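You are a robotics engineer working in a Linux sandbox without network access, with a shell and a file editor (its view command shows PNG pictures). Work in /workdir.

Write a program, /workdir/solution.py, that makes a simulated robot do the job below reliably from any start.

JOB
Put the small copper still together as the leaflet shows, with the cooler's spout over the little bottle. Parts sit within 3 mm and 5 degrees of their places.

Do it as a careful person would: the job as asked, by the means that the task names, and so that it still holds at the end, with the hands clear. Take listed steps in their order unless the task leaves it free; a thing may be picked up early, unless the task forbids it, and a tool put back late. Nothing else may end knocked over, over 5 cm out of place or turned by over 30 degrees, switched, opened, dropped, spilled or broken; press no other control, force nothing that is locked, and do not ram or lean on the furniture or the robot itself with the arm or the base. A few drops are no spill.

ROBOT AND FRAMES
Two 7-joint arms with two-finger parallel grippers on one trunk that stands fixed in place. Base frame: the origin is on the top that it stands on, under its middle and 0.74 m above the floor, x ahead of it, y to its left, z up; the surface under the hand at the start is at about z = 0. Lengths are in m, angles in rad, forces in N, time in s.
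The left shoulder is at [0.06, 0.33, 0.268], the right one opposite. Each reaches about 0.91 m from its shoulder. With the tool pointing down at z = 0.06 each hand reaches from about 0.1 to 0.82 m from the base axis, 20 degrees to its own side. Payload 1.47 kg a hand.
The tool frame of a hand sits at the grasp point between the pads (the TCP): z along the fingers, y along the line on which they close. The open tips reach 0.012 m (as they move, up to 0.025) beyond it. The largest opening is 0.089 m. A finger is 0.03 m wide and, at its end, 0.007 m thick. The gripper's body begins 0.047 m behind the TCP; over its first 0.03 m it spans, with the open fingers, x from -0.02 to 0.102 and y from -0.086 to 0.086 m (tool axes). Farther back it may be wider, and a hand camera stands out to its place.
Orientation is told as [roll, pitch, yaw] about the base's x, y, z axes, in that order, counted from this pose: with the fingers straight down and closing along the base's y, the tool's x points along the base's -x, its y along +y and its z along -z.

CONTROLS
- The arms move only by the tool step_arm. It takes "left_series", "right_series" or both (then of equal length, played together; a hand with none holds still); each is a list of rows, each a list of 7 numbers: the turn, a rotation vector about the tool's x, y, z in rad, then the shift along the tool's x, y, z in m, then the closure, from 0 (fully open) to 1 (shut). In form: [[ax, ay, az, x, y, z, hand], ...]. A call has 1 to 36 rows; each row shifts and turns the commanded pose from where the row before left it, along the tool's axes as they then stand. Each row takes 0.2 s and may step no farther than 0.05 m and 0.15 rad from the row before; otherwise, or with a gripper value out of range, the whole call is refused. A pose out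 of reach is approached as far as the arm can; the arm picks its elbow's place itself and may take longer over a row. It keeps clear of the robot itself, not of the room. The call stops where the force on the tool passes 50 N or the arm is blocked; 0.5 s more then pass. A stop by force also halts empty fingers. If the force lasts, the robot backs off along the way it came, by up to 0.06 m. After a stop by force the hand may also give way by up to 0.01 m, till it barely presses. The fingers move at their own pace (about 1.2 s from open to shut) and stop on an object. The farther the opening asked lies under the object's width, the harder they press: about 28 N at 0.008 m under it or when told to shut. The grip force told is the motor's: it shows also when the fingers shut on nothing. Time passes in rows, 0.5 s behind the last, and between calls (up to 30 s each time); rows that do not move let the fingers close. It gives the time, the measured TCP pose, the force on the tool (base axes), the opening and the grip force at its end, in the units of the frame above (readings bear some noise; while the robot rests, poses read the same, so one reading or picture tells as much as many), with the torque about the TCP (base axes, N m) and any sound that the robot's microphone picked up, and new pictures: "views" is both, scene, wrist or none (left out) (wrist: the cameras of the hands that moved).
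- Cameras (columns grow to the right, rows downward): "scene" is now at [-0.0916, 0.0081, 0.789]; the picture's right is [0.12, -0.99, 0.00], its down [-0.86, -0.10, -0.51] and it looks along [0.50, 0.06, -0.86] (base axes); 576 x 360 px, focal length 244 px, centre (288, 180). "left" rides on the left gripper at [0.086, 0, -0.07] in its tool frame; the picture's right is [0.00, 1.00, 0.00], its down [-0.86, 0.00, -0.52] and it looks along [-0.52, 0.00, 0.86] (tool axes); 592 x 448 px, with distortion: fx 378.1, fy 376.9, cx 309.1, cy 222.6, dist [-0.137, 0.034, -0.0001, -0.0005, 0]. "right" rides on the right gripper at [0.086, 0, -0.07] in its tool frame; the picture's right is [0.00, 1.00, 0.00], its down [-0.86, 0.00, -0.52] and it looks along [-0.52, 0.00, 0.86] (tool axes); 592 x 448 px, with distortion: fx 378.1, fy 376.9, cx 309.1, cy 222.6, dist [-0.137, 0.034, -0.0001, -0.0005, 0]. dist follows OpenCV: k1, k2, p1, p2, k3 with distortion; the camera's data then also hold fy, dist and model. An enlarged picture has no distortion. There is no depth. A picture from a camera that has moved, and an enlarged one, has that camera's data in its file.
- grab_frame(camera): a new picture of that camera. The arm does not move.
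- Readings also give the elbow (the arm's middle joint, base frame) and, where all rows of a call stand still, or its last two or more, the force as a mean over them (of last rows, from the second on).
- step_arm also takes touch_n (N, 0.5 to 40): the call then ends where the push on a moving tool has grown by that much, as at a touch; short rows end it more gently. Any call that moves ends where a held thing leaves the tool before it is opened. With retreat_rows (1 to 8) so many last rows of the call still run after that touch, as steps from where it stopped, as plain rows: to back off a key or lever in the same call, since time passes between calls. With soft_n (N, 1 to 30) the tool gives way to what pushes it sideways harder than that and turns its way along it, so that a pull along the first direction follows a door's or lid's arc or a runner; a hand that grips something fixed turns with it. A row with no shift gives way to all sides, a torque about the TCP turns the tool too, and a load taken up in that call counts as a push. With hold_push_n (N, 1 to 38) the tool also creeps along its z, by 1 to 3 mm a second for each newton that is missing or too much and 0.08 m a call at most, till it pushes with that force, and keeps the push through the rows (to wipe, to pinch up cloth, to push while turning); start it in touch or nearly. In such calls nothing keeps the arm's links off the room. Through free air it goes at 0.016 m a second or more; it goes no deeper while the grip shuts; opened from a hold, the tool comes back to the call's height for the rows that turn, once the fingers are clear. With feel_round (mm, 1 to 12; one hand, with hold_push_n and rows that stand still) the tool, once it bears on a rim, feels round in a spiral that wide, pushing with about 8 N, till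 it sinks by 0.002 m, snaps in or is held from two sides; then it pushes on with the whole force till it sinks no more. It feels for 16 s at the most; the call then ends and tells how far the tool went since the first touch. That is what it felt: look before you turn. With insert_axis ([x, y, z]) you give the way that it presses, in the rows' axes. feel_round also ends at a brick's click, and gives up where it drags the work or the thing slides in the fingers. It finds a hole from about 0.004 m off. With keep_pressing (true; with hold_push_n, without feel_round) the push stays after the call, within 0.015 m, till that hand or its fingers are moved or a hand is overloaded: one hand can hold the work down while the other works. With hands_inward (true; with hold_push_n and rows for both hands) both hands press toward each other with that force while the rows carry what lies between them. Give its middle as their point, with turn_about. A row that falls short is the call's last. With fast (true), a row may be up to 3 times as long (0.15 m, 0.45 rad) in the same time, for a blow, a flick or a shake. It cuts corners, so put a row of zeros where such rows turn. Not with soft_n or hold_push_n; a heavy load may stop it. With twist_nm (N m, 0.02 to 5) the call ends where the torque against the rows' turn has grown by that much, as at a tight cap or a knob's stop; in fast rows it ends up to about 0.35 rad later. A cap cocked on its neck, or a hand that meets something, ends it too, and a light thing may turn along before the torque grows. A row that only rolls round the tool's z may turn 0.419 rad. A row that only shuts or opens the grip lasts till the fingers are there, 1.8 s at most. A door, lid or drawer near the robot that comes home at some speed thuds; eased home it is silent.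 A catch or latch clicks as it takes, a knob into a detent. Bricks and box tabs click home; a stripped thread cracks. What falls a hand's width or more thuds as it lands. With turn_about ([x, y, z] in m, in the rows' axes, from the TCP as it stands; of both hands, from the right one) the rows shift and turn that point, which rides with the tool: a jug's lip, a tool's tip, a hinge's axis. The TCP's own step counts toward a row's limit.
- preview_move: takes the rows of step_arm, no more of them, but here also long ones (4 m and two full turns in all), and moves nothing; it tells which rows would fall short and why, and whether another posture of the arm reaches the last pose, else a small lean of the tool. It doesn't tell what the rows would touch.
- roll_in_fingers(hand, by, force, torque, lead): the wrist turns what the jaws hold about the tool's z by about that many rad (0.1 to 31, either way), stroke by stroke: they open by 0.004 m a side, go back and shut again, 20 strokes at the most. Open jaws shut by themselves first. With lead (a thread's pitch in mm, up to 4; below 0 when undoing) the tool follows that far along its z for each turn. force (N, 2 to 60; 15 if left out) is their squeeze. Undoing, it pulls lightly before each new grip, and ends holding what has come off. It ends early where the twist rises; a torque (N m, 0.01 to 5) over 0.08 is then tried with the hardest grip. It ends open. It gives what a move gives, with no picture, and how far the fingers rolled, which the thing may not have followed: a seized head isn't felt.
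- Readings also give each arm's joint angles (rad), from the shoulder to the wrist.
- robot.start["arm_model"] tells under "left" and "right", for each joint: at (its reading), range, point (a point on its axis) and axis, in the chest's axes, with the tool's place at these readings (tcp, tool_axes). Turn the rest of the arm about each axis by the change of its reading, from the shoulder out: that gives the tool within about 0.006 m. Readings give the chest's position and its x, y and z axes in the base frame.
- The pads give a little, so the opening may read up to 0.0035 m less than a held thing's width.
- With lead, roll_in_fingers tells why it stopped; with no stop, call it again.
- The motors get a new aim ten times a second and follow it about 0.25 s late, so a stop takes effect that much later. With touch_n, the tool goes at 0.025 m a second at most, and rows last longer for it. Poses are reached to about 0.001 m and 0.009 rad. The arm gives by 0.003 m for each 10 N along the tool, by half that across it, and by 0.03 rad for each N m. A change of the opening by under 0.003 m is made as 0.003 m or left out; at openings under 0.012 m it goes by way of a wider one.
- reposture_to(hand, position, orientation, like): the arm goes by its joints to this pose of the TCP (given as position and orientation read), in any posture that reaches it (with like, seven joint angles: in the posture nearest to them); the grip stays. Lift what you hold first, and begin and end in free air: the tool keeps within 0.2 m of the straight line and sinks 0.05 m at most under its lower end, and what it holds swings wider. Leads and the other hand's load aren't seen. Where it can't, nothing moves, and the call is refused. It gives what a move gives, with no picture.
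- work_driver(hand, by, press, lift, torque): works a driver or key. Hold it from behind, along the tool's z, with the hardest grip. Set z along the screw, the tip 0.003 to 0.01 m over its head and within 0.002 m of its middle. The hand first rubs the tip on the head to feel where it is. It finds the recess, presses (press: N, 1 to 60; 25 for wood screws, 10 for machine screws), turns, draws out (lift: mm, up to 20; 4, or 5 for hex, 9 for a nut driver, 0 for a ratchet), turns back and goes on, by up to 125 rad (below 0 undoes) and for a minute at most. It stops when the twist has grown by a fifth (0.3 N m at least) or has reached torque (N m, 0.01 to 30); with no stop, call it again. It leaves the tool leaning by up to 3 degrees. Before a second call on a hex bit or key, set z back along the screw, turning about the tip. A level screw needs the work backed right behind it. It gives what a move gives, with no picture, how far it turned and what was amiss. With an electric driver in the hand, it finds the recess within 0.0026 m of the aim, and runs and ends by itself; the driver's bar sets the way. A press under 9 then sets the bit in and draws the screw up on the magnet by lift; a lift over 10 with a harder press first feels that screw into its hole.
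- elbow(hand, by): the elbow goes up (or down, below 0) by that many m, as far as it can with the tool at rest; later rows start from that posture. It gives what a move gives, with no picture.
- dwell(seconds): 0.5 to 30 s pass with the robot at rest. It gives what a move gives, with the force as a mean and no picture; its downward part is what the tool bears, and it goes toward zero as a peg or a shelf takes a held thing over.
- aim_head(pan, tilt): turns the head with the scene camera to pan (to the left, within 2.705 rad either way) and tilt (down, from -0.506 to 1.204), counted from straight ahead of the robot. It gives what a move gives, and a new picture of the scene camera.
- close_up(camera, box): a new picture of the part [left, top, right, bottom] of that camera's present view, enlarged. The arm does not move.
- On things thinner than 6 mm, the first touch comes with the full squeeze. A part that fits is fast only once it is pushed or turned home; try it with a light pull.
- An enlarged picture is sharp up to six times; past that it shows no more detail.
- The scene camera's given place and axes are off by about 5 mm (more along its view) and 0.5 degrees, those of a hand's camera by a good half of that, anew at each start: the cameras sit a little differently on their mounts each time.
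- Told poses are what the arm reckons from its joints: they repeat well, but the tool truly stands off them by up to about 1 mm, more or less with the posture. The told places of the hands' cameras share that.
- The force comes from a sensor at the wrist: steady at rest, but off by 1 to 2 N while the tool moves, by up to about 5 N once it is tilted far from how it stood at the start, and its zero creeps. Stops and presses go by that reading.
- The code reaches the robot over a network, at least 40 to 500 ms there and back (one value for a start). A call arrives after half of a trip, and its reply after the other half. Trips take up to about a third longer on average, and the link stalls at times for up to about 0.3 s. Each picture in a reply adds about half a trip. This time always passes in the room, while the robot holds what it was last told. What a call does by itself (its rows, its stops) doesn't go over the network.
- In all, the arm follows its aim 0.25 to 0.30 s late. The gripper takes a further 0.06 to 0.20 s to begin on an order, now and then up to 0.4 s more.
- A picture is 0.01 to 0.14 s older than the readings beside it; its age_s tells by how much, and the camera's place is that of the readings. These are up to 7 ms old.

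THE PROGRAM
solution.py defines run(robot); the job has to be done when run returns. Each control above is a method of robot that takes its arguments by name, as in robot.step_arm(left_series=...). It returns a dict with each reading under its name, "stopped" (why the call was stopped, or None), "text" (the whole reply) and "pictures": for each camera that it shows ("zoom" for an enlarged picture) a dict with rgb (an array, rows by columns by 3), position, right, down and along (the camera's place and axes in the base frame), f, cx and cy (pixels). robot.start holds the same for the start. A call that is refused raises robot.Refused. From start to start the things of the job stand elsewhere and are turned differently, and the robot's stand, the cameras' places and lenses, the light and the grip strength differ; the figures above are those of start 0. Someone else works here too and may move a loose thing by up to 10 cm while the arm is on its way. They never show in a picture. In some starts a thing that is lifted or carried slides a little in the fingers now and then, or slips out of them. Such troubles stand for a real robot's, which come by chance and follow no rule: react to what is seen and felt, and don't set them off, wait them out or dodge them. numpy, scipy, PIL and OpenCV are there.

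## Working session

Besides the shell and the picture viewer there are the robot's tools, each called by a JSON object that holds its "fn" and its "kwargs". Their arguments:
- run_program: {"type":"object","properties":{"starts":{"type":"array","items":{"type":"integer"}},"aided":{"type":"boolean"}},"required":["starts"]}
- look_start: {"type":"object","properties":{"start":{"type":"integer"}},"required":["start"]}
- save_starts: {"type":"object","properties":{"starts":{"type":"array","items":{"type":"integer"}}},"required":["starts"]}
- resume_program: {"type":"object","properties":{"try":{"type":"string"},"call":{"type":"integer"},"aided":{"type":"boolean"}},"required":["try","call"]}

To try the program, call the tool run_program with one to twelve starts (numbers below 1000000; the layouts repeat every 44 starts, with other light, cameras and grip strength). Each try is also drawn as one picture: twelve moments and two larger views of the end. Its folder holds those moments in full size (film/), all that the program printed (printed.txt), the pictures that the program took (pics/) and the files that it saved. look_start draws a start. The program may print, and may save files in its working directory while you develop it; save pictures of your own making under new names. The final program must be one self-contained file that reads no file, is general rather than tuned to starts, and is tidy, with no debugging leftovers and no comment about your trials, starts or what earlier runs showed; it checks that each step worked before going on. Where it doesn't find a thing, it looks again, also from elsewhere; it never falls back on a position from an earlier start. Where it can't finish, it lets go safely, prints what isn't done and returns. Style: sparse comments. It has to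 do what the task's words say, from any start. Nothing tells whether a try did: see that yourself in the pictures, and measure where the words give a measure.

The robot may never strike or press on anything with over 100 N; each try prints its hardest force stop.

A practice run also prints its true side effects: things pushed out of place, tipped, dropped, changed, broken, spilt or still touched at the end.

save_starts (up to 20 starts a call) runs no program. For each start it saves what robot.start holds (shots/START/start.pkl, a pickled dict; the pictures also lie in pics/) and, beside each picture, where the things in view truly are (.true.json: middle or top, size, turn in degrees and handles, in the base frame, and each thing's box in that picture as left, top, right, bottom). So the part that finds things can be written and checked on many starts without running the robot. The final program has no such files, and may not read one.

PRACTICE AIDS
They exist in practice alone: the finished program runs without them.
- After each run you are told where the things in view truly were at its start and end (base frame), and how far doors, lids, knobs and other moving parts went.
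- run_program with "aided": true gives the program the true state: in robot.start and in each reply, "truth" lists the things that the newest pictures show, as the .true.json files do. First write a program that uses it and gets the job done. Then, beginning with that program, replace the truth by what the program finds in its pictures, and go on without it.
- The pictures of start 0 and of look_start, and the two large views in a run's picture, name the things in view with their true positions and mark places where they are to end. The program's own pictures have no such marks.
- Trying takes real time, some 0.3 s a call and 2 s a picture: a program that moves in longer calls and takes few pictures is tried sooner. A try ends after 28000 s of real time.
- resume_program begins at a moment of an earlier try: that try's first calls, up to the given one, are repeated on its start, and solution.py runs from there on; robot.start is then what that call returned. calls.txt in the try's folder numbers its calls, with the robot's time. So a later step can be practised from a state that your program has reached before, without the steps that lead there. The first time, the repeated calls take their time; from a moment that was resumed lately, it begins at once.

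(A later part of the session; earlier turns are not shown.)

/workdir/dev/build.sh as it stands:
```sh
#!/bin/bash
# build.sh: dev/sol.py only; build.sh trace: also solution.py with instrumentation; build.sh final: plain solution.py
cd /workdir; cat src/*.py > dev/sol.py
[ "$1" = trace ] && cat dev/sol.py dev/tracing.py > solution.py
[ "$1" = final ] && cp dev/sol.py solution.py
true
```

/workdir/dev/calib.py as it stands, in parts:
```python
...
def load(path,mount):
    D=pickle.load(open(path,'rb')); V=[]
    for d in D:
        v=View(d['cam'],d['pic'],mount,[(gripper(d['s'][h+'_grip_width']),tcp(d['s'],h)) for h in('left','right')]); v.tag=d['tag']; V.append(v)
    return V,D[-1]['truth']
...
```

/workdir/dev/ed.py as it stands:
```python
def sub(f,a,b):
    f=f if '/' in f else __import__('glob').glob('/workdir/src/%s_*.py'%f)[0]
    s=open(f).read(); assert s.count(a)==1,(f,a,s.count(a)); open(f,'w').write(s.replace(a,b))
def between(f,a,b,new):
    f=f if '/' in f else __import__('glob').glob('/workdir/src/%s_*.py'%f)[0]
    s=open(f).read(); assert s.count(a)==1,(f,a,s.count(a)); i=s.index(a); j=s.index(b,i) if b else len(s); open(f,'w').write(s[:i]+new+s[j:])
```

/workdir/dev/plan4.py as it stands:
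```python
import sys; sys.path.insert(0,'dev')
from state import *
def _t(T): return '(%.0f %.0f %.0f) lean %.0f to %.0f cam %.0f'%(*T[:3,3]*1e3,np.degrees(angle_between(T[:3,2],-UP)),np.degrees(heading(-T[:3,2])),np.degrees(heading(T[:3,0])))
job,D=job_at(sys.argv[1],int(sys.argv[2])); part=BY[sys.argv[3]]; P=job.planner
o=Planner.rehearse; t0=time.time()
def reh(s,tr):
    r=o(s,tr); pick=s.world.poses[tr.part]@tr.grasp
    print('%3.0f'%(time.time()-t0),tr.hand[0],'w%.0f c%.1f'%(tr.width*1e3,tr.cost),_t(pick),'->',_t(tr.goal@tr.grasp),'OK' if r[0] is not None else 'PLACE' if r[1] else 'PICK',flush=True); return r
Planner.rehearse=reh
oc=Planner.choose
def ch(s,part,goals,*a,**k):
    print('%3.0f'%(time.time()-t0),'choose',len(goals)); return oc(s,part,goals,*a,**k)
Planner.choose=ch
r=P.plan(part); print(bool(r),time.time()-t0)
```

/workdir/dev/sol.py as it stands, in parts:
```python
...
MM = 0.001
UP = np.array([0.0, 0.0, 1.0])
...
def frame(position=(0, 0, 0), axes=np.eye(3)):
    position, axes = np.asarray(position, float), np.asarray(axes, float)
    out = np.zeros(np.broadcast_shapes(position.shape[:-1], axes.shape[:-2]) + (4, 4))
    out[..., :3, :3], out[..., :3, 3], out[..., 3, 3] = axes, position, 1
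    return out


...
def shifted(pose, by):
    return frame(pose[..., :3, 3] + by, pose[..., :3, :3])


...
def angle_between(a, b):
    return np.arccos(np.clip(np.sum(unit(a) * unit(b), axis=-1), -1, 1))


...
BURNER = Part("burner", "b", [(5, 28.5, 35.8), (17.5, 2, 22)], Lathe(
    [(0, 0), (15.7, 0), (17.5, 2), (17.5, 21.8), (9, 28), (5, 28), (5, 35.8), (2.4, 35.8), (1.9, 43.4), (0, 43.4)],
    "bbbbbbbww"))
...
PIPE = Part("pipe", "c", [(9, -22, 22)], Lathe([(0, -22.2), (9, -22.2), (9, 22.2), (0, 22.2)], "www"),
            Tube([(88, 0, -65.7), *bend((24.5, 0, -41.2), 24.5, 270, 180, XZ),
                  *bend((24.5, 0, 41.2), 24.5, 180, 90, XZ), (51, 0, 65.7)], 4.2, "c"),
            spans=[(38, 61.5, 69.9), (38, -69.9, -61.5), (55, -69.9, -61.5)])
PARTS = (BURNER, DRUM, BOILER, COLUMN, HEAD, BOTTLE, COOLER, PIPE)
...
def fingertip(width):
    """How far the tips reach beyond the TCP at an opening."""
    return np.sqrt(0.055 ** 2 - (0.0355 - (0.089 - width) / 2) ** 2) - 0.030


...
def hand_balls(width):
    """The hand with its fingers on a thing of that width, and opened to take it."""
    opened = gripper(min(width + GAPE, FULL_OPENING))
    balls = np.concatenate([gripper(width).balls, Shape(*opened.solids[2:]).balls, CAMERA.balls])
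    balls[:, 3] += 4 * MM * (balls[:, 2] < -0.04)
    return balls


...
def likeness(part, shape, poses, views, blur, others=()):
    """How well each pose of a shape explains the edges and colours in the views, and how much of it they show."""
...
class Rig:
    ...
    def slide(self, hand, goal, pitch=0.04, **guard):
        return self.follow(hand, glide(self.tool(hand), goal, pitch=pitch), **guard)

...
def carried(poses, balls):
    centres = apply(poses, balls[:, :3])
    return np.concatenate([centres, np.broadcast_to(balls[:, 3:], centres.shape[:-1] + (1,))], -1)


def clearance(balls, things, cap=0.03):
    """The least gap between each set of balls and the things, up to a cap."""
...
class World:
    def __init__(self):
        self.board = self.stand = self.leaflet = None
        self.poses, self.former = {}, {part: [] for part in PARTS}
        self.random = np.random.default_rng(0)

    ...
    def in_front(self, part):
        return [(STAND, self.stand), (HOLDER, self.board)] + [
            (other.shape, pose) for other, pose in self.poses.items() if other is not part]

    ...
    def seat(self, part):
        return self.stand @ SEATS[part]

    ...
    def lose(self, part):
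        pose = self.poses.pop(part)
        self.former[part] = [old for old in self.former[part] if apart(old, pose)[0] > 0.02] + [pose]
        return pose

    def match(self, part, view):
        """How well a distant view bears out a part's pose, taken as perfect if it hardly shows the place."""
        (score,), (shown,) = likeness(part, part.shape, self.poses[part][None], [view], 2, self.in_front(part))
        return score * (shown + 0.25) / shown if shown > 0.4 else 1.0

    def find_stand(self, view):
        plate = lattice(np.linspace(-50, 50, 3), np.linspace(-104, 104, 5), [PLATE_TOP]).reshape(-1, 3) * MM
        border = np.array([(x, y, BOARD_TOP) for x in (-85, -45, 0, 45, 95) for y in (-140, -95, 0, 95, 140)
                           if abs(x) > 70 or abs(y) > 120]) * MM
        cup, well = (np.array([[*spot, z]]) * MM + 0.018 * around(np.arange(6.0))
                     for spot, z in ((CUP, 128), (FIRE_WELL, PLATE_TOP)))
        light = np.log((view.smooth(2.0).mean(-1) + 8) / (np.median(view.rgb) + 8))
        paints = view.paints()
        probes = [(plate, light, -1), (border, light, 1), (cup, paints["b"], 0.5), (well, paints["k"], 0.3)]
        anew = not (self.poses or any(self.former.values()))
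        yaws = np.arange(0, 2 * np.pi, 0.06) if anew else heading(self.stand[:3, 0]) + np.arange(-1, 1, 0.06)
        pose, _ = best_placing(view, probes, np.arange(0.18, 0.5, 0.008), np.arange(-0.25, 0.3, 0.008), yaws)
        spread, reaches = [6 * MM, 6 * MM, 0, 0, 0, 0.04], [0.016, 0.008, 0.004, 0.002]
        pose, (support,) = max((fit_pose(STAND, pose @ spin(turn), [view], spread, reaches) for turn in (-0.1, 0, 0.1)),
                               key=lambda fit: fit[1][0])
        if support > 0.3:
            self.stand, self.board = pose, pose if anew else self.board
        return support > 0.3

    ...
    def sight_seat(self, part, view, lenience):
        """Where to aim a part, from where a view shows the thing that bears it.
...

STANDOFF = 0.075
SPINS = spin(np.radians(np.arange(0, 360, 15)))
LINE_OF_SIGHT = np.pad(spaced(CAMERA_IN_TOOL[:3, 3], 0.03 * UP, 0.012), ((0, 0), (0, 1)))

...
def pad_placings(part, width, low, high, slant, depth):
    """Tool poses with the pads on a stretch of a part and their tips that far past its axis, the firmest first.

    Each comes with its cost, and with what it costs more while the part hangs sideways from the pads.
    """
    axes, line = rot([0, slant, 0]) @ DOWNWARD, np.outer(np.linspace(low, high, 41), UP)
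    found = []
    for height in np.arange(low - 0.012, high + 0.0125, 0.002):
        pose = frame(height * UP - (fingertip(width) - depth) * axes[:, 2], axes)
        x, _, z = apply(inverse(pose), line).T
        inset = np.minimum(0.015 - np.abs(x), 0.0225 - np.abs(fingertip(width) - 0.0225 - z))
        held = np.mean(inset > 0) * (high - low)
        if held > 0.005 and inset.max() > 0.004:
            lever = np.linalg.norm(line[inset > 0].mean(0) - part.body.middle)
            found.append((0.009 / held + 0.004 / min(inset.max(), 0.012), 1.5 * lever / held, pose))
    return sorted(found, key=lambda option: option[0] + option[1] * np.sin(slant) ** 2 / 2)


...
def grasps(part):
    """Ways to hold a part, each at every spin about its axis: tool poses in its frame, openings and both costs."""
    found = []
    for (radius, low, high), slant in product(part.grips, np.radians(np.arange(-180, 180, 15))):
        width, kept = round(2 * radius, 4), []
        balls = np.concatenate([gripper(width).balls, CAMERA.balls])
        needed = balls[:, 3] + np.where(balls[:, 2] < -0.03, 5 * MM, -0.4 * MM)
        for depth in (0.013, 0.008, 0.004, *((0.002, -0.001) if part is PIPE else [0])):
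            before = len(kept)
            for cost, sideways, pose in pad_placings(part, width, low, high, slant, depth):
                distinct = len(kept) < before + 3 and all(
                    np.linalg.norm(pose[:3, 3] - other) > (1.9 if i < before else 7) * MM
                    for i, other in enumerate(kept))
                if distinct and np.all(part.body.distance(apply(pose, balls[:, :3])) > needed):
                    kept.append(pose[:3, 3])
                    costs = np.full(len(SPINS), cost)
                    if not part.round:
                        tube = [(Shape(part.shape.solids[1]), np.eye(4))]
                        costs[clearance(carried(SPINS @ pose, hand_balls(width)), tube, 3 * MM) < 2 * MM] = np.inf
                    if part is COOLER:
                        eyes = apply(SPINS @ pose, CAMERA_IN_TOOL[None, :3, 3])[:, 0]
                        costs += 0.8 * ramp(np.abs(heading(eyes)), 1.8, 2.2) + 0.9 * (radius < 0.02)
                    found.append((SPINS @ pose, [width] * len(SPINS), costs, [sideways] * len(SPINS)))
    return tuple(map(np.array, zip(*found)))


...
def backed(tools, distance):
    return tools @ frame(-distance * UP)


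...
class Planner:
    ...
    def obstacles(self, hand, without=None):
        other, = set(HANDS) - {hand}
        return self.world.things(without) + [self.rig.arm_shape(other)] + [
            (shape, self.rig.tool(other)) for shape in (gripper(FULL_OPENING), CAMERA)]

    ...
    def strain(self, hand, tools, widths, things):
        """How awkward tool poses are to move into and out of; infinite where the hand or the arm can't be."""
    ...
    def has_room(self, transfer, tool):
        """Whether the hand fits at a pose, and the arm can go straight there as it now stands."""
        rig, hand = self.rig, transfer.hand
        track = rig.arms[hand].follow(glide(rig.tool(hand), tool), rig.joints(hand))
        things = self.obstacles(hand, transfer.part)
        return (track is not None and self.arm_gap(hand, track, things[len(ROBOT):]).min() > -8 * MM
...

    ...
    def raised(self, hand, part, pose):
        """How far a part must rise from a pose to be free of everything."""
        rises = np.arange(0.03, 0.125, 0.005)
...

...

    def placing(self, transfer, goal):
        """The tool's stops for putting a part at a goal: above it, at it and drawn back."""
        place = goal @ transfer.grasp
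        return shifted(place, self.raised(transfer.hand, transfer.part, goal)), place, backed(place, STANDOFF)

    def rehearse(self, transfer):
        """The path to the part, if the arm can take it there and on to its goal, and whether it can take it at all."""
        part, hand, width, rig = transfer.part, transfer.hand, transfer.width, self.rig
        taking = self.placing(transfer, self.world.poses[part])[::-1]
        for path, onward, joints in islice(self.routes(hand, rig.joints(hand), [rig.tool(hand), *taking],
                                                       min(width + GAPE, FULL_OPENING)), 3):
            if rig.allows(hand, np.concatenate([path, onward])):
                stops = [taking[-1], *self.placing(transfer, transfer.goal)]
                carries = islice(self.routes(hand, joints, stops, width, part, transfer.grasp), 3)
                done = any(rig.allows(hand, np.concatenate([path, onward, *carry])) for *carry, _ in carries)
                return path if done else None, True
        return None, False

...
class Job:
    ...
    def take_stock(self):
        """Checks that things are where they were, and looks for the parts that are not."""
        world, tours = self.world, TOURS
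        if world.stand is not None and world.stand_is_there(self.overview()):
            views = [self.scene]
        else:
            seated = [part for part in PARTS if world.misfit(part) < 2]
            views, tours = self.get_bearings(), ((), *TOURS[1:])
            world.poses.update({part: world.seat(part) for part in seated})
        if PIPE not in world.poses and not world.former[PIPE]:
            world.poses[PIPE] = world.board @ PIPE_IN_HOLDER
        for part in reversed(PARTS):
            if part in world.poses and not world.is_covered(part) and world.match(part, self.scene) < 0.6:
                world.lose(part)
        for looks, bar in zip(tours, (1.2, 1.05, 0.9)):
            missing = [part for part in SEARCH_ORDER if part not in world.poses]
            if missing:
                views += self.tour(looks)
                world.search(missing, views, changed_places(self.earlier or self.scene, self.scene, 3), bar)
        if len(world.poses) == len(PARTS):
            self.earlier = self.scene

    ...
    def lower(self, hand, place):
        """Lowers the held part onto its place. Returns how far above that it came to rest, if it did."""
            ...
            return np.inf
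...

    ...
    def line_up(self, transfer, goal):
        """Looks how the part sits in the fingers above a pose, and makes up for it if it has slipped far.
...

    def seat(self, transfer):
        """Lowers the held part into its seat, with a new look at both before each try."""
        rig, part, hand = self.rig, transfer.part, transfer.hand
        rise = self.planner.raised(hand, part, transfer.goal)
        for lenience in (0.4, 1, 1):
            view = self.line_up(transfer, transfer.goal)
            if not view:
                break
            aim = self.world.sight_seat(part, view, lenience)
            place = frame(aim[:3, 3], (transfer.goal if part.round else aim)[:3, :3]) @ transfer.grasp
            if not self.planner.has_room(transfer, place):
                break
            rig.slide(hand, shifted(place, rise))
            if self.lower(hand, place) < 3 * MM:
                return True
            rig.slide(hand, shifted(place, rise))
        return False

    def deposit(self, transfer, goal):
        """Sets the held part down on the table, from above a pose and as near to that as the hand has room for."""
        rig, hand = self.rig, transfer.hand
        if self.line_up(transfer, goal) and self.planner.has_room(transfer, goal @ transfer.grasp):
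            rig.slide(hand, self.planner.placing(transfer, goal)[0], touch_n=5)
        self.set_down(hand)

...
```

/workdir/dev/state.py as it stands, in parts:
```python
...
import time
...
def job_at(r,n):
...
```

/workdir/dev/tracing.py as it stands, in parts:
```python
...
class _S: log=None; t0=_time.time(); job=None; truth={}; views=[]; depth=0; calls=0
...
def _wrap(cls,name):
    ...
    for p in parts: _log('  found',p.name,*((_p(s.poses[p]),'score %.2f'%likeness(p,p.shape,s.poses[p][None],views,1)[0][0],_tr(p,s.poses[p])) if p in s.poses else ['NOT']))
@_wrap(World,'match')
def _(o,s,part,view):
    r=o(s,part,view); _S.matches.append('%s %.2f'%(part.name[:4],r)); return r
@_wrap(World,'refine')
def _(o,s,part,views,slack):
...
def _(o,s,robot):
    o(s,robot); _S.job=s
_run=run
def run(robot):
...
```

View /tmp/a.png

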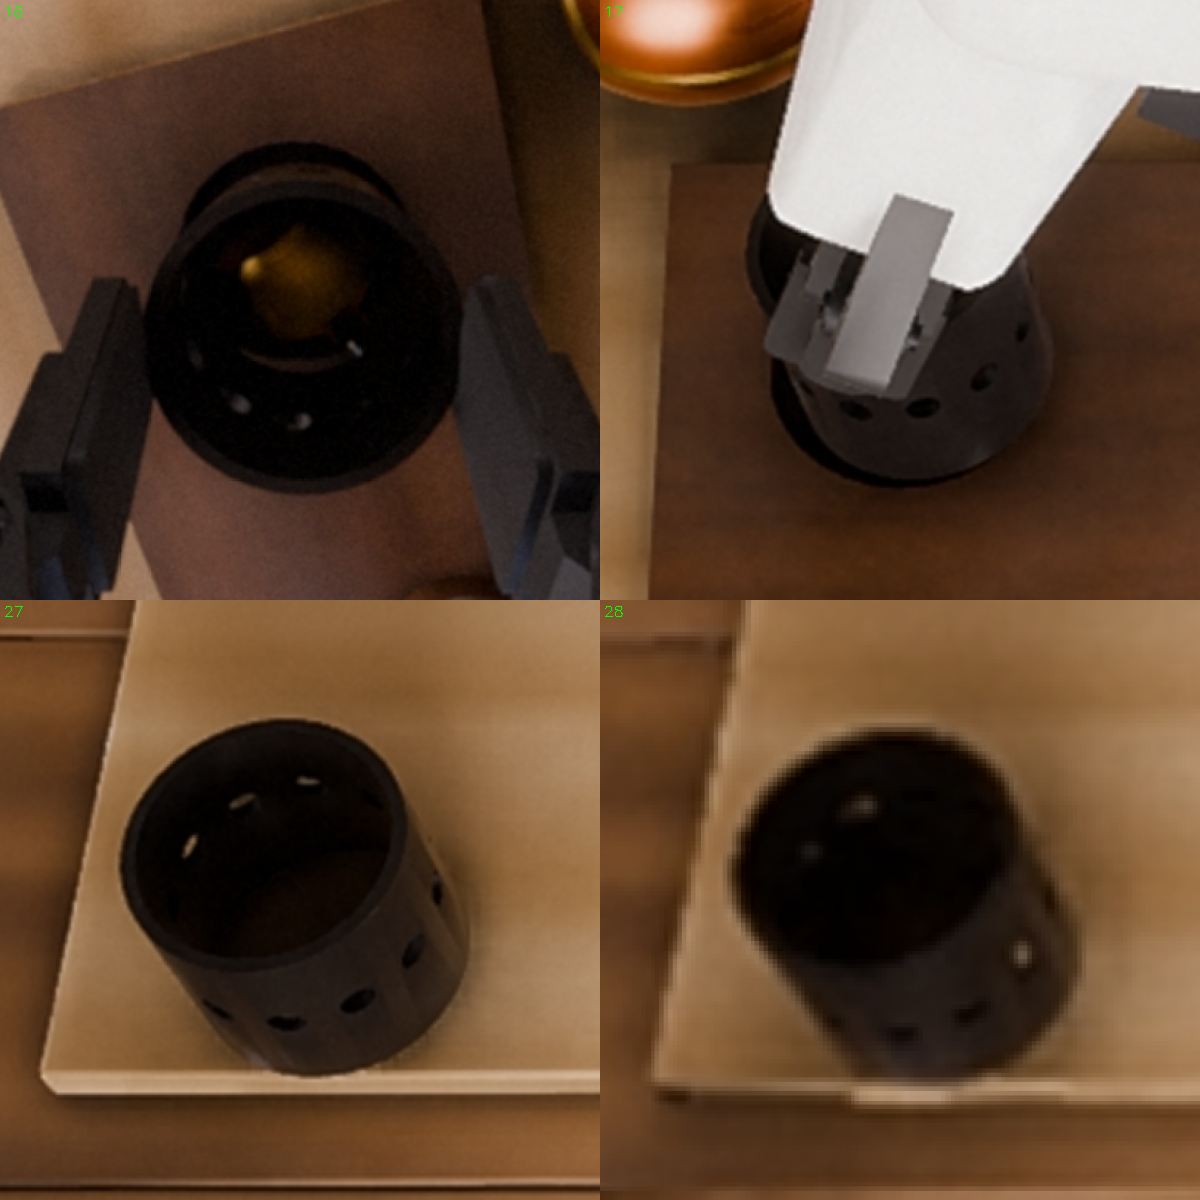

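```bash
cd /workdir; export OMP_NUM_THREADS=1 OPENBLAS_NUM_THREADS=1; cat > /tmp/e4.py <<'E'
import sys; sys.path.insert(0,'dev')
from ed import *
sub('g','''        self.poses, self.former = {}, {part: [] for part in PARTS}
''','''        self.poses, self.matches, self.former = {}, {}, {part: [] for part in PARTS}
''')
sub('g','''        pose = self.poses.pop(part)
        self.former''','''        pose = self.poses.pop(part)
        self.matches.pop(part, None)
        self.former''')
between('g','    def match(self','    def find_stand','''    def is_gone(self, part, view):
        """Whether a distant view shows a part's place, and matches its pose badly or worse than before."""
        (score,), (shown,) = likeness(part, part.shape, self.poses[part][None], [view], 2, self.in_front(part))
        score *= 1 + 0.25 / max(shown, 0.4)
        return shown > 0.4 and score < max(0.6, self.matches.setdefault(part, score) - 0.22)

''')
sub('i','world.match(part, self.scene) < 0.6','world.is_gone(part, self.scene)')
between('h','    def placing(self','    def rehearse','''    def placing(self, transfer, goal, headroom=HEADROOM):
        """The tool's stops for putting a part at a goal: above it, at it and drawn back."""
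        place, rise = goal @ transfer.grasp, self.raised(transfer.hand, transfer.part, goal) + headroom * UP
        return shifted(place, rise), place, backed(place, STANDOFF)

''')
sub('h','self.placing(transfer, self.world.poses[part])[::-1]','self.placing(transfer, self.world.poses[part], 0)[::-1]')
sub('h','STANDOFF = 0.075\n','STANDOFF = 0.075\nHEADROOM = 0.025  # for a part that slides down in the fingers on its way\n')
between('i','    def seat(self, transfer)','    def deposit','''    def seat(self, transfer):
        """Lowers the held part into its seat, with a new look at both before each try."""
        rig, part, hand = self.rig, transfer.part, transfer.hand
        for lenience in (0.4, 1, 1):
            view = self.line_up(transfer, transfer.goal)
            if not view:
                break
            aim = self.world.sight_seat(part, view, lenience)
            above, place, _ = self.planner.placing(
                transfer, frame(aim[:3, 3], (transfer.goal if part.round else aim)[:3, :3]))
            if not self.planner.has_room(transfer, place):
                break
            rig.slide(hand, above)
            if self.lower(hand, place) < 3 * MM:
                return True
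            rig.slide(hand, above)
        return False

''')
between('/workdir/dev/tracing.py',"@_wrap(World,'match')","@_wrap(World,'refine')",'''@_wrap(World,'is_gone')
def _(o,s,part,view):
    r=o(s,part,view); (a,),(b,)=likeness(part,part.shape,s.poses[part][None],[view],2,s.in_front(part))
    _S.matches.append('%s %.2f%s'%(part.name[:4],a*(1+.25/b) if b>.4 else 1,' GONE' if r else '')); return r
''')
sub('/workdir/dev/tracing.py','''    o(s,robot); _S.job=s
''','''    now=robot.start
    if 'arm_model' not in now or len(now['pictures'])<3 or now['t']>1:
        import os,re
        robot.start=_pickle.load(open('/workdir/shots/%s/start.pkl'%open('/workdir/dev/resume.txt').read().strip(),'rb'))
    o(s,robot); _S.job=s; s.rig.state.update(now)
''')
E
python3 /tmp/e4.py; bash dev/build.sh trace; echo 45 > dev/resume.txt; sed -n 84,92p runs/024_start45/calls.txt | cut -c1-150; grep -E "REPOST|TRAVEL|STOP|NOTE|STAGING|False|lost|NOT|None|MISFITS|lower (inf|[0-9][0-9])|MOVED|in tool \[[^]]*[0-9][0-9]\.|in tool.*mm \[[^]]*[0-9][0-9]\.[^]]*\] deg" runs/024_start{35,33,36,13,31,54,65}/log.txt | grep -v TOUCH | cut -c10-200
```

```text
84 192.8 s close_up
85 193.3 s close_up
86 195.4 s step_arm
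87 196.9 s step_arm
88 198.5 s step_arm
89 199.6 s step_arm
90 199.9 s close_up
91 200.4 s close_up
92 202.7 s step_arm
start35/log.txt:1075 224 MISFITS 0.21 0.15 0.34 0.40 0.16 0.23 0.35 0.31
start33/log.txt: 569 112 PLAN head 30s l w18 c7.2 pick (71 110 38) lean 63 to 173 cam 30 place (269 425 93) lean 30 to 30 cam 30 STAGING head
start33/log.txt:1126 223 MISFITS 0.30 0.37 0.19 0.25 0.44 0.33 0.35 0.43
start36/log.txt:1041 197 MISFITS 0.46 0.29 0.63 0.38 0.49 0.18 0.28 0.25
start13/log.txt: 402  59   lower 11.5 [ 0.5  0.8 11.5] mm [-0.2  0.  -0.1] deg F [-0.1  0.3  0. ]
start13/log.txt: 475  80       STOP step_arm stopped in row 1 (left hand): the held thing left the tool
start13/log.txt: 475  80   TRAVEL FAILED left (358 175 183) lean 0 to -180 cam 30 [-0.6 -0.4  0.6  2.6  0.3  0.8  0.4]
start13/log.txt: 489  86 PUT boiler False misfit inf lost
start13/log.txt: 853 156 PUT boiler False misfit 0.79 [2.3 0.6 0. ] mm [ -0.   -0.  -15.4] deg
start13/log.txt:1172 228       STOP step_arm stopped in row 8 (left hand): the held thing left the tool
start13/log.txt:1172 228   TRAVEL FAILED left (376 45 213) lean 0 to -180 cam -150 [ 0.5  0.4  0.6  1.8 -0.3  1.  -1.4]
start13/log.txt:1191 234 PUT cooler False misfit inf lost
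start13/log.txt:1474 301 MISFITS 0.22 0.30 0.63 0.56 0.34 0.13 0.32 0.43
start31/log.txt: 481  81   gauge #26 drum sup 0.39 in tool [-7.5 -0.3 29.9] mm [-0.  -0.7 -0. ] deg  |err [-0.8 -0.6  0.1] tilt 0 yaw 74.0
start31/log.txt: 926 155 PLAN bottle 150s l w28 c8.4 pick (199 -225 31) lean 7 to 147 cam -0 place (400 273 43) lean 0 to -0 cam 90 STAGING bottle
start31/log.txt:1038 178 PLAN bottle 12s l w28 c4.0 pick (403 262 45) lean 15 to -90 cam -90 place (400 289 49) lean 75 to 90 cam -90 STAGING bottle
start31/log.txt:1366 270 MISFITS 0.37 0.26 0.45 0.44 0.24 0.20 0.14 0.28
start54/log.txt: 889 159 PLAN bottle 138s l w28 c9.4 pick (191 -287 33) lean 10 to 111 cam 3 place (400 271 47) lean 0 to -0 cam 90 STAGING bottle
start54/log.txt:1011 182 PLAN bottle 11s l w28 c4.0 pick (397 264 45) lean 14 to -91 cam -90 place (385 291 49) lean 75 to 90 cam -90 STAGING bottle
start54/log.txt:1350 273 MISFITS 0.39 0.08 0.26 0.27 0.22 0.40 0.26 0.15
start65/log.txt: 462  68 PUT drum False misfit 0.80 [-2.  -1.3  0. ] mm [  -0.    -0.  -150.1] deg
start65/log.txt: 491  76 MISFITS 0.47 0.28 61.99 107.32 105.01 68.36 90.86 105.98
start65/log.txt: 708 126       STOP step_arm stopped in row 3 (left hand): the held thing left the tool
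start65/log.txt: 708 126   TRAVEL FAILED left (365 82 246) lean 90 to 60 cam 60 [ 0.3  0.1  1.   2.5 -0.1  0.5  1.4]
start65/log.txt: 739 133 PUT head False misfit inf lost
start65/log.txt: 876 154 PLAN head 26s l w58 c6.7 pick (177 -91 41) lean 18 to -155 cam -179 place (315 283 43) lean 75 to 75 cam -105 STAGING head
start65/log.txt:1196 198 PLAN bottle 120s l w28 c8.3 pick (185 -202 34) lean 11 to 126 cam 1 place (401 270 47) lean 0 to 180 cam 90 STAGING bottle
start65/log.txt:1216 207       STOP step_arm stopped in row 1 (left hand): the held thing left the tool
start65/log.txt:1216 207   TRAVEL FAILED left (401 270 77) lean 0 to 180 cam 90 [ 0.7  0.5  0.7  2.1 -0.6  0.6  1.7]
start65/log.txt:1233 214 PUT bottle False misfit inf lost
start65/log.txt:1449 235 PLAN bottle 147s l w28 c10.0 pick (184 -217 34) lean 16 to -40 cam -177 place (401 280 46) lean 15 to 90 cam -90 STAGING bottle
start65/log.txt:1566 257 PLAN bottle 19s l w28 c3.8 pick (401 262 47) lean 15 to -91 cam -90 place (386 290 49) lean 75 to 90 cam -90 STAGING bottle
start65/log.txt:1857 331   gauge #95 pipe sup 0.48 in tool [-0.5 -0.7 10.4] mm [-3.2 -1.5 -0.4] deg  |err [1.5 0.8 0.7] tilt 4 yaw -82.0
start65/log.txt:1925 348 MISFITS 0.47 0.28 0.46 0.30 0.23 0.27 0.19 0.25
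```

{"fn": "save_starts", "kwargs": {"starts": [45]}}

```text
shots/45: start.pkl, pics/000_scene.true.json, pics/000_right.true.json, pics/000_left.true.json
```

```bash
cd /workdir; sed -n 92,116p runs/024_start45/calls.txt | tr '\n' ';'
```

```text
92 202.7 s step_arm;93 204.2 s step_arm;94 206.2 s step_arm;95 207.3 s step_arm;96 208.3 s step_arm;97 208.8 s preview_move;98 214.9 s step_arm;99 215.2 s close_up;100 215.7 s close_up;101 217.9 s step_arm;102 219.0 s step_arm;103 224.1 s step_arm;104 225.5 s step_arm;105 229.4 s step_arm;106 229.7 s close_up;107 230.4 s preview_move;108 236.9 s step_arm;109 237.2 s close_up;110 238.1 s close_up;111 241.9 s preview_move;112 242.3 s preview_move;113 243.6 s step_arm;114 251.3 s step_arm;115 251.6 s close_up;116 253.6 s step_arm;
```

{"fn": "resume_program", "kwargs": {"try": "024_start45", "call": 108, "aided": true}}

```text
start 45: the program ran to its end; ended at 704 s after 173 calls; force stops 0; side effects: none; picture: runs/026_start45/film.png
truly, at the start (base frame, m): spirit burner middle [0.267, 0.168, 0.034], turned 146.0 degrees; fire drum middle [0.27, 0.266, 0.04], turned -84.0 degrees; copper boiler middle [0.477, 0.077, 0.054], turned 91.0 degrees; brass lavender column middle [0.48, 0.26, 0.038], turned 145.0 degrees; copper onion head middle [0.152, -0.208, 0.024], turned 64.0 degrees; little bottle middle [0.2, -0.294, 0.014], turned 88.0 degrees; copper cooler middle [0.346, -0.332, 0.06], turned 40.0 degrees; swan neck pipe middle [0.44, -0.285, 0.061], turned -90.0 degrees; still leaflet middle [0.63, -0.307, 0.133], turned -88.0 degrees; still stand middle [0.355, -0.035, 0.072], turned -90.0 degrees; still board middle [0.365, -0.035, 0.032], turned -90.0 degrees
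truly, at the end (base frame, m): spirit burner middle [0.363, 0.014, 0.036], turned -159.0 degrees; fire drum middle [0.268, 0.265, 0.04], turned -86.0 degrees; copper boiler middle [0.386, 0.175, 0.054], turned 98.0 degrees; brass lavender column middle [0.48, 0.26, 0.038], turned 145.0 degrees; copper onion head middle [0.152, -0.208, 0.024], turned 64.0 degrees; little bottle middle [0.2, -0.294, 0.014], turned 88.0 degrees; copper cooler middle [0.346, -0.332, 0.06], turned 40.0 degrees; swan neck pipe middle [0.44, -0.285, 0.061], turned -90.0 degrees
truly, parts that move: egg timer dial turns from 0 (shut) to 300 (open) degrees: 0 at the start, 0 to 0 on the way, 0 at the end; fruit cabinet fifth third drawer slides from 0 (shut) to 296 (open) mm: 0 at the start, 0 to 0 on the way, 0 at the end
Stopped: the burner won't go into place. Not in place: burner, drum, boiler, column, head, bottle, cooler, pipe.
```

```bash
cd /workdir; export OMP_NUM_THREADS=1 OPENBLAS_NUM_THREADS=1; grep -vE " go | grip |reposture" runs/026_start45/log.txt | cut -c1-190 | head -50; python3 dev/see.py 026:45 2 3 4 6 7 8 -w
```

```text
  85  22 calibrate True 9 (355.4 -34.7 0.0) tilt 0.0 to 0 [0. 0. 0.] mm [0. 0. 0.] deg left [-1.2 -2.3  2.1] mm [-0.2 -0.2  0. ] deg right [-3.  -1.1 -1.7] mm [-0.2  0.1 -0. ] deg scene [ 1.
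  88  22 search ['bottle', 'drum', 'boiler', 'column', 'cooler', 'head', 'burner'] views [0, 1, 2, 3, 4, 5, 6, 7, 8]
 121  22   found bottle (230.9 -293.6 16.2) tilt 93.9 to -180 score 1.16  |err [1.  0.3 0.2] tilt 90 yaw 88.0
 121  22   found drum (268.7 266.0 12.0) tilt 0.0 to -31 score 1.17  |err [ 0.7  1.  -0.4] tilt 0 yaw -86.0
 121  22   found boiler (477.9 77.2 12.0) tilt 0.0 to -169 score 0.88  |err [ 0.9  0.2 -0.2] tilt 0 yaw 91.0
 121  22   found column (481.2 260.5 12.0) tilt 0.0 to 58 score 0.88  |err [1.2 0.5 0. ] tilt 0 yaw 145.0
 121  22   found cooler (335.1 -318.5 12.0) tilt 0.0 to -90 score 0.78  |err [-0.3  1.2  0.1] tilt 0 yaw 40.0
 121  22   found head (183.6 -219.3 40.6) tilt 115.7 to 159 score 0.82  |err [0.5 0.8 0.5] tilt 115 yaw 64.0
 121  22   found burner NOT
 209  36 search ['burner'] views [0, 1, 2, 3, 4, 5, 6, 7, 8, 9, 10, 11, 12, 13, 14]
 216  36   found burner (355.3 34.6 36.3) tilt 90.7 to -69 score 0.90  |err [0.1 0.3 0.1] tilt 90 yaw -159.0
 216  36 stock pipe 0.96 | undone 8
 327  36 PLAN burner 110s l w53 c0.8 pick (478 77 95) lean 0 to -169 cam 23 place (386 175 95) lean 0 to -180 cam 30 STAGING boiler
 337  39   refine #15 boiler sup 0.64 0.39 (477.1 76.7 12.0) tilt 0.0 to -130 moved [-0.9 -0.5  0. ] mm [0. 0. 0.] deg  |err [ 0.1 -0.3 -0.2] tilt 0 yaw 91.0
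 367  47   gauge #16 boiler sup 0.48 in tool [-0.1  0.5 -0.4] mm [ 0.  -0.4 -0. ] deg  |err [0.4 0.2 0.6] tilt 0 yaw 98.0
 392  51       STOP step_arm stopped in row 3 (left hand): TOUCH
 412  57   refine #18 boiler sup 0.56 0.36 (385.8 174.8 12.0) tilt 0.0 to 66 moved [-0.5 -0.1 -1.1] mm [ 0.1 -0.   0. ] deg  |err [-0.2 -0.2 -0.2] tilt 0 yaw 98.0
 412  57 PUT boiler True misfit 54.17 [ 25.7 149.6 -58. ] mm [ 0.  -0.  15.1] deg
 414  58 stock STAND 0.56 1.6 pipe 0.96 cool 1.01 bott 1.23 head 0.76 colu 0.94 boil 1.01 drum 1.25 burn 1.12 | undone 8
 494  58 PLAN burner 79s False
 587  79 search ['burner'] views [21, 22, 23, 24, 25, 26, 27, 28, 29]
 592  79   found burner (355.3 34.8 36.7) tilt 91.6 to -69 score 0.91  |err [0.2 0.6 0.1] tilt 90 yaw -159.0
 592  79 stock STAND 0.55 1.6 pipe 0.96 cool 1.02 bott 1.24 head 0.76 colu 0.97 boil 1.01 drum 1.25 | undone 8
 681  79 PLAN burner 88s False
 772 100 search ['burner'] views [30, 31, 32, 33, 34, 35, 36, 37, 38]
 779 100   found burner (355.1 34.8 36.9) tilt 92.5 to -68 score 0.91  |err [ 0.2  0.7 -0.1] tilt 90 yaw -159.0
 779 100 stock STAND 0.55 1.6 pipe 0.96 cool 1.02 bott 1.23 head 0.76 colu 0.95 boil 1.01 drum 1.26 | undone 8
 879 100 PLAN burner 100s False
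 966 121 search ['burner'] views [39, 40, 41, 42, 43, 44, 45, 46, 47]
 972 121   found burner (355.1 34.8 37.4) tilt 92.5 to -68 score 0.91  |err [0.2 0.7 0.5] tilt 90 yaw -159.0
 972 121 stock STAND 0.55 1.6 pipe 0.96 cool 1.01 bott 1.23 head 0.76 colu 0.95 boil 1.02 drum 1.26 | undone 8
 972 121 end t 703.6
```

View /tmp/a.png

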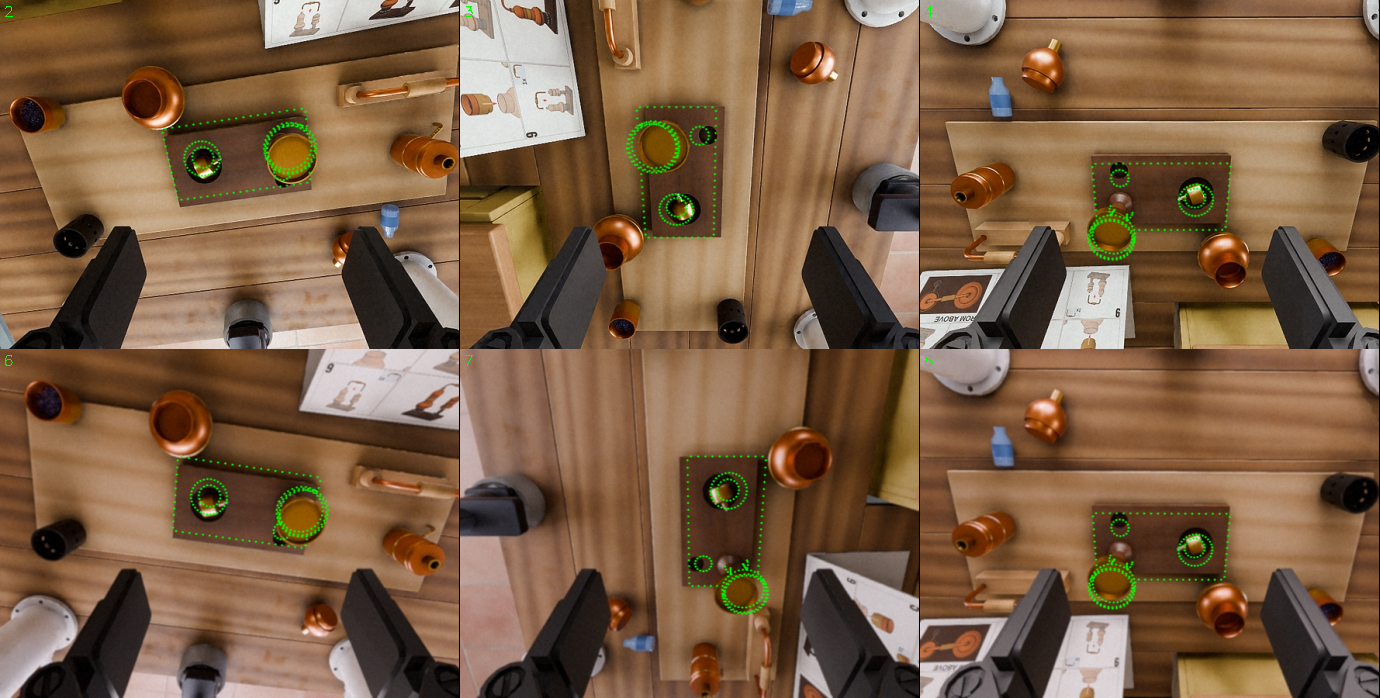

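```bash
cd /workdir; export OMP_NUM_THREADS=1 OPENBLAS_NUM_THREADS=1; cat > /tmp/e5.py <<'E'
import sys; sys.path.insert(0,'dev')
from ed import *
sub('h','''        held = np.mean(inset > 0) * (high - low)
        if held > 0.005 and inset.max() > 0.004:
            lever = np.linalg.norm(line[inset > 0].mean(0) - part.body.middle)
            found.append((0.009 / held + 0.004 / min(inset.max(), 0.012), 1.5 * lever / held, pose))
''','''        touching = inset > min(0, inset.max() - 0.003)
        held = touching.mean() * (high - low)
        if held > 0.005 and inset.max() > (0.004 if depth > 0 else -0.0015):
            lever = np.linalg.norm(line[touching].mean(0) - part.body.middle)
            found.append((0.009 / held + 0.004 / np.clip(inset.max(), 0.0012, 0.012), 1.5 * lever / held, pose))
''')
sub('h','''(0.013, 0.008, 0.004, *((0.002, -0.001) if part is PIPE else [0]))''','''(0.013, 0.008, 0.004, *((0.002, -0.001) if part is PIPE else [0]))''')
E
python3 -c "
import sys; sys.path.insert(0,'dev')
from sol import *
print([len(grasps(p)[0]) for p in PARTS])"; python3 /tmp/e5.py; bash dev/build.sh;  python3 -c "
import sys; sys.path.insert(0,'dev')
from sol import *
print([len(grasps(p)[0]) for p in PARTS])
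h,w,c,s=grasps(BURNER)
for a,b,d in zip(h[:,0],w[:,0],c[:,0]):
    if abs(a[2,2])<0.3 and a[0,2]>0: print(b,(a[:3,3]*1e3).round(1),a[:3,2].round(2),'tip',((a[0,3]+a[0,2]*fingertip(b))*1e3).round(1),round(d,2))
"; python3 dev/plan4.py 026:45 20 burner | cut -c1-150
```

```text
[278, 268, 124, 268, 342, 321, 334, 332]
[300, 286, 146, 286, 380, 349, 362, 350]
0.01 [-11.9   0.   44.5] [ 1.  0. -0.] tip 13.0 2.08
0.01 [-16.9   0.   44.5] [ 1.  0. -0.] tip 8.0 2.08
0.01 [-24.9   0.   44.5] [ 1.  0. -0.] tip 0.0 4.57
0.01 [-16.3   0.   48.9] [ 0.97  0.   -0.26] tip 7.7 2.03
0.035 [-11.    0.    5.1] [0.97 0.   0.26] tip 12.6 0.78
0.035 [-11.    0.   13.1] [0.97 0.   0.26] tip 12.6 0.78
0.035 [-11.    0.   21.1] [0.97 0.   0.26] tip 12.6 0.99
0.035 [-15.8   0.    3.8] [0.97 0.   0.26] tip 7.7 0.87
0.035 [-15.8   0.   11.8] [0.97 0.   0.26] tip 7.7 0.87
0.035 [-15.8   0.   19.8] [0.97 0.   0.26] tip 7.7 1.08
0.035 [-19.6   0.    6.7] [0.97 0.   0.26] tip 3.9 1.08
0.035 [-19.6   0.   14.7] [0.97 0.   0.26] tip 3.9 1.15
0.035 [-19.6   0.   -1.3] [0.97 0.   0.26] tip 3.9 1.41
0.035 [-23.5   0.   15.7] [0.97 0.   0.26] tip 0.0 1.88
0.035 [-23.5   0.   23.7] [0.97 0.   0.26] tip 0.0 2.44
0.035 [-23.5   0.    7.7] [0.97 0.   0.26] tip 0.0 2.06
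0.035 [-11.3   0.    8. ] [ 1.  0. -0.] tip 13.0 0.78
0.035 [-11.3   0.   16. ] [ 1.  0. -0.] tip 13.0 0.78
0.035 [-11.3   0.   24. ] [ 1.  0. -0.] tip 13.0 1.04
0.035 [-16.3   0.    8. ] [ 1.  0. -0.] tip 8.0 0.95
0.035 [-16.3   0.   16. ] [ 1.  0. -0.] tip 8.0 0.95
0.035 [-16.3   0.   24. ] [ 1.  0. -0.] tip 8.0 1.21
0.035 [-20.3   0.    6. ] [ 1.  0. -0.] tip 4.0 1.47
0.035 [-20.3   0.   -2. ] [ 1.  0. -0.] tip 4.0 1.8
0.035 [-24.3   0.    6. ] [ 1.  0. -0.] tip 0.0 3.78
0.035 [-24.3   0.   14. ] [ 1.  0. -0.] tip 0.0 3.78
0.035 [-24.3   0.   22. ] [ 1.  0. -0.] tip 0.0 3.83
0.035 [-11.    0.   10.9] [ 0.97  0.   -0.26] tip 12.6 0.78
0.035 [-11.    0.   18.9] [ 0.97  0.   -0.26] tip 12.6 0.78
0.035 [-11.    0.   26.9] [ 0.97  0.   -0.26] tip 12.6 0.99
0.035 [-15.8   0.   12.2] [ 0.97  0.   -0.26] tip 7.7 0.87
0.035 [-15.8   0.   20.2] [ 0.97  0.   -0.26] tip 7.7 0.87
0.035 [-15.8   0.   28.2] [ 0.97  0.   -0.26] tip 7.7 1.19
0.035 [-19.6   0.   15.3] [ 0.97  0.   -0.26] tip 3.9 1.08
0.035 [-19.6   0.   23.3] [ 0.97  0.   -0.26] tip 3.9 1.27
0.035 [-19.6   0.    7.3] [ 0.97  0.   -0.26] tip 3.9 1.21
0.035 [-23.5   0.   12.3] [ 0.97  0.   -0.26] tip 0.0 1.88
0.035 [-23.5   0.    4.3] [ 0.97  0.   -0.26] tip 0.0 2.06
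0.035 [-23.5   0.   20.3] [ 0.97  0.   -0.26] tip 0.0 2.7
  0 choose 1
  2 choose 6
  4 choose 1
 97 choose 31
102 choose 1
False 103.60465097427368
```

```bash
cd /workdir; export OMP_NUM_THREADS=1 OPENBLAS_NUM_THREADS=1; cat > /tmp/t.py <<'E'
import sys; sys.path.insert(0,'dev')
from state import *
job,D=job_at('026:45',20); P=job.planner; w=job.world; part=BURNER
h,wd,c,s=grasps(part); picks=w.poses[part]@h
th=P.obstacles('left',part); out=[]
for i in range(len(h)):
    ok=np.flatnonzero(angle_between(picks[i,:,:3,2],-UP)<1.2)
    if len(ok):
        g=clearance(carried(picks[i,ok],hand_balls(wd[i,0])),th); k=g.argmax(); out.append((g[k]*1e3,wd[i,0],c[i,0],np.degrees(angle_between(picks[i,ok[k],:3,2],-UP)),i,ok[k]))
out.sort(reverse=True)
for o in out[:8]: print(np.round(o,3).tolist(),P.strain('left',picks[o[4],o[5]][None],np.array([o[1]]),th))
E
python3 /tmp/t.py
```

```text
[0.873, 0.035, 2.057, 16.423, 108.0, 19.0] [inf]
[0.646, 0.035, 3.783, 4.817, 95.0, 19.0] [inf]
[0.605, 0.035, 1.883, 16.423, 107.0, 19.0] [inf]
[0.594, 0.035, 1.883, 15.022, 249.0, 7.0] [inf]
[0.594, 0.035, 1.883, 15.022, 84.0, 19.0] [inf]
[0.394, 0.01, 4.566, 4.817, 2.0, 19.0] [inf]
[0.293, 0.035, 3.783, 4.817, 96.0, 19.0] [inf]
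[0.241, 0.035, 2.057, 15.022, 86.0, 19.0] [inf]
```

```bash
cd /workdir; export OMP_NUM_THREADS=1 OPENBLAS_NUM_THREADS=1; cat > /tmp/e6.py <<'E'
import sys; sys.path.insert(0,'dev')
from ed import *
between('h','        touching = inset >','    return sorted(found','''        deepest = inset.max()
        touching = inset > min(0, deepest - 0.003)
        held = touching.mean() * (high - low)
        if held > 0.005 and deepest > (0.004 if depth > 0 else depth - 0.001):
            lever = np.linalg.norm(line[touching].mean(0) - part.body.middle)
            found.append((0.009 / held + (0.004 / min(deepest, 0.012) if deepest > 0.004 else 5 - 200 * deepest),
                          1.5 * lever / held, pose))
''')
sub('h','''(0.013, 0.008, 0.004, *((0.002, -0.001) if part is PIPE else [0]))''','''(0.013, 0.008, 0.004, 0.001, -0.14 * radius)''')
E
python3 /tmp/e6.py; bash dev/build.sh;  python3 -c "
import sys; sys.path.insert(0,'dev')
from sol import *
print([len(grasps(p)[0]) for p in PARTS])"; python3 /tmp/t.py | head -4; python3 dev/plan4.py 026:45 20 burner | cut -c1-150
```

```text
[352, 338, 162, 337, 422, 408, 416, 338]
[3.059, 0.035, 5.94, 4.817, 110.0, 19.0] [1.1]
[2.716, 0.035, 5.94, 4.817, 111.0, 19.0] [1.2]
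[2.614, 0.035, 5.94, 4.817, 112.0, 19.0] [1.2]
[1.534, 0.035, 5.449, 16.423, 123.0, 19.0] [2.4]
  0 choose 1
  3 choose 6
  6 choose 1
 94 choose 29
102 l w35 c14.9 (358 33 63) lean 5 to 12 cam 111 -> (393 351 43) lean 15 to -0 cam -90 OK
True 101.52661299705505
```

```bash
cd /workdir; export OMP_NUM_THREADS=1 OPENBLAS_NUM_THREADS=1; bash dev/build.sh trace; (python3 dev/plan6.py bottle,pipe,head,burner,column,drum,cooler,boiler 8 1 > /tmp/mc.txt 2>&1 &)
```

```text
(no output)
```

{"fn": "resume_program", "kwargs": {"try": "024_start45", "call": 108, "aided": true}}

```text
start 45: the program ran to its end; ended at 1732 s after 593 calls; force stops 0; side effects: none; picture: runs/027_start45/film.png
truly, at the start (base frame, m): spirit burner middle [0.267, 0.168, 0.034], turned 146.0 degrees; fire drum middle [0.27, 0.266, 0.04], turned -84.0 degrees; copper boiler middle [0.477, 0.077, 0.054], turned 91.0 degrees; brass lavender column middle [0.48, 0.26, 0.038], turned 145.0 degrees; copper onion head middle [0.152, -0.208, 0.024], turned 64.0 degrees; little bottle middle [0.2, -0.294, 0.014], turned 88.0 degrees; copper cooler middle [0.346, -0.332, 0.06], turned 40.0 degrees; swan neck pipe middle [0.44, -0.285, 0.061], turned -90.0 degrees; still leaflet middle [0.63, -0.307, 0.133], turned -88.0 degrees; still stand middle [0.355, -0.035, 0.072], turned -90.0 degrees; still board middle [0.365, -0.035, 0.032], turned -90.0 degrees
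truly, at the end (base frame, m): fire drum middle [0.359, 0.025, 0.052], turned -77.0 degrees; copper boiler middle [0.36, 0.025, 0.112], turned 94.0 degrees; brass lavender column middle [0.36, 0.025, 0.168], turned 149.0 degrees; copper onion head middle [0.36, 0.024, 0.219], turned 156.0 degrees; little bottle middle [0.32, -0.106, 0.054], turned -97.0 degrees; copper cooler middle [0.36, -0.105, 0.17], turned -90.0 degrees; swan neck pipe middle [0.368, -0.041, 0.251], turned -83.0 degrees
truly, parts that move: egg timer dial turns from 0 (shut) to 300 (open) degrees: 0 at the start, 0 to 0 on the way, 0 at the end; fruit cabinet fifth third drawer slides from 0 (shut) to 296 (open) mm: 0 at the start, 0 to 0 on the way, 0 at the end
The still is assembled.
```

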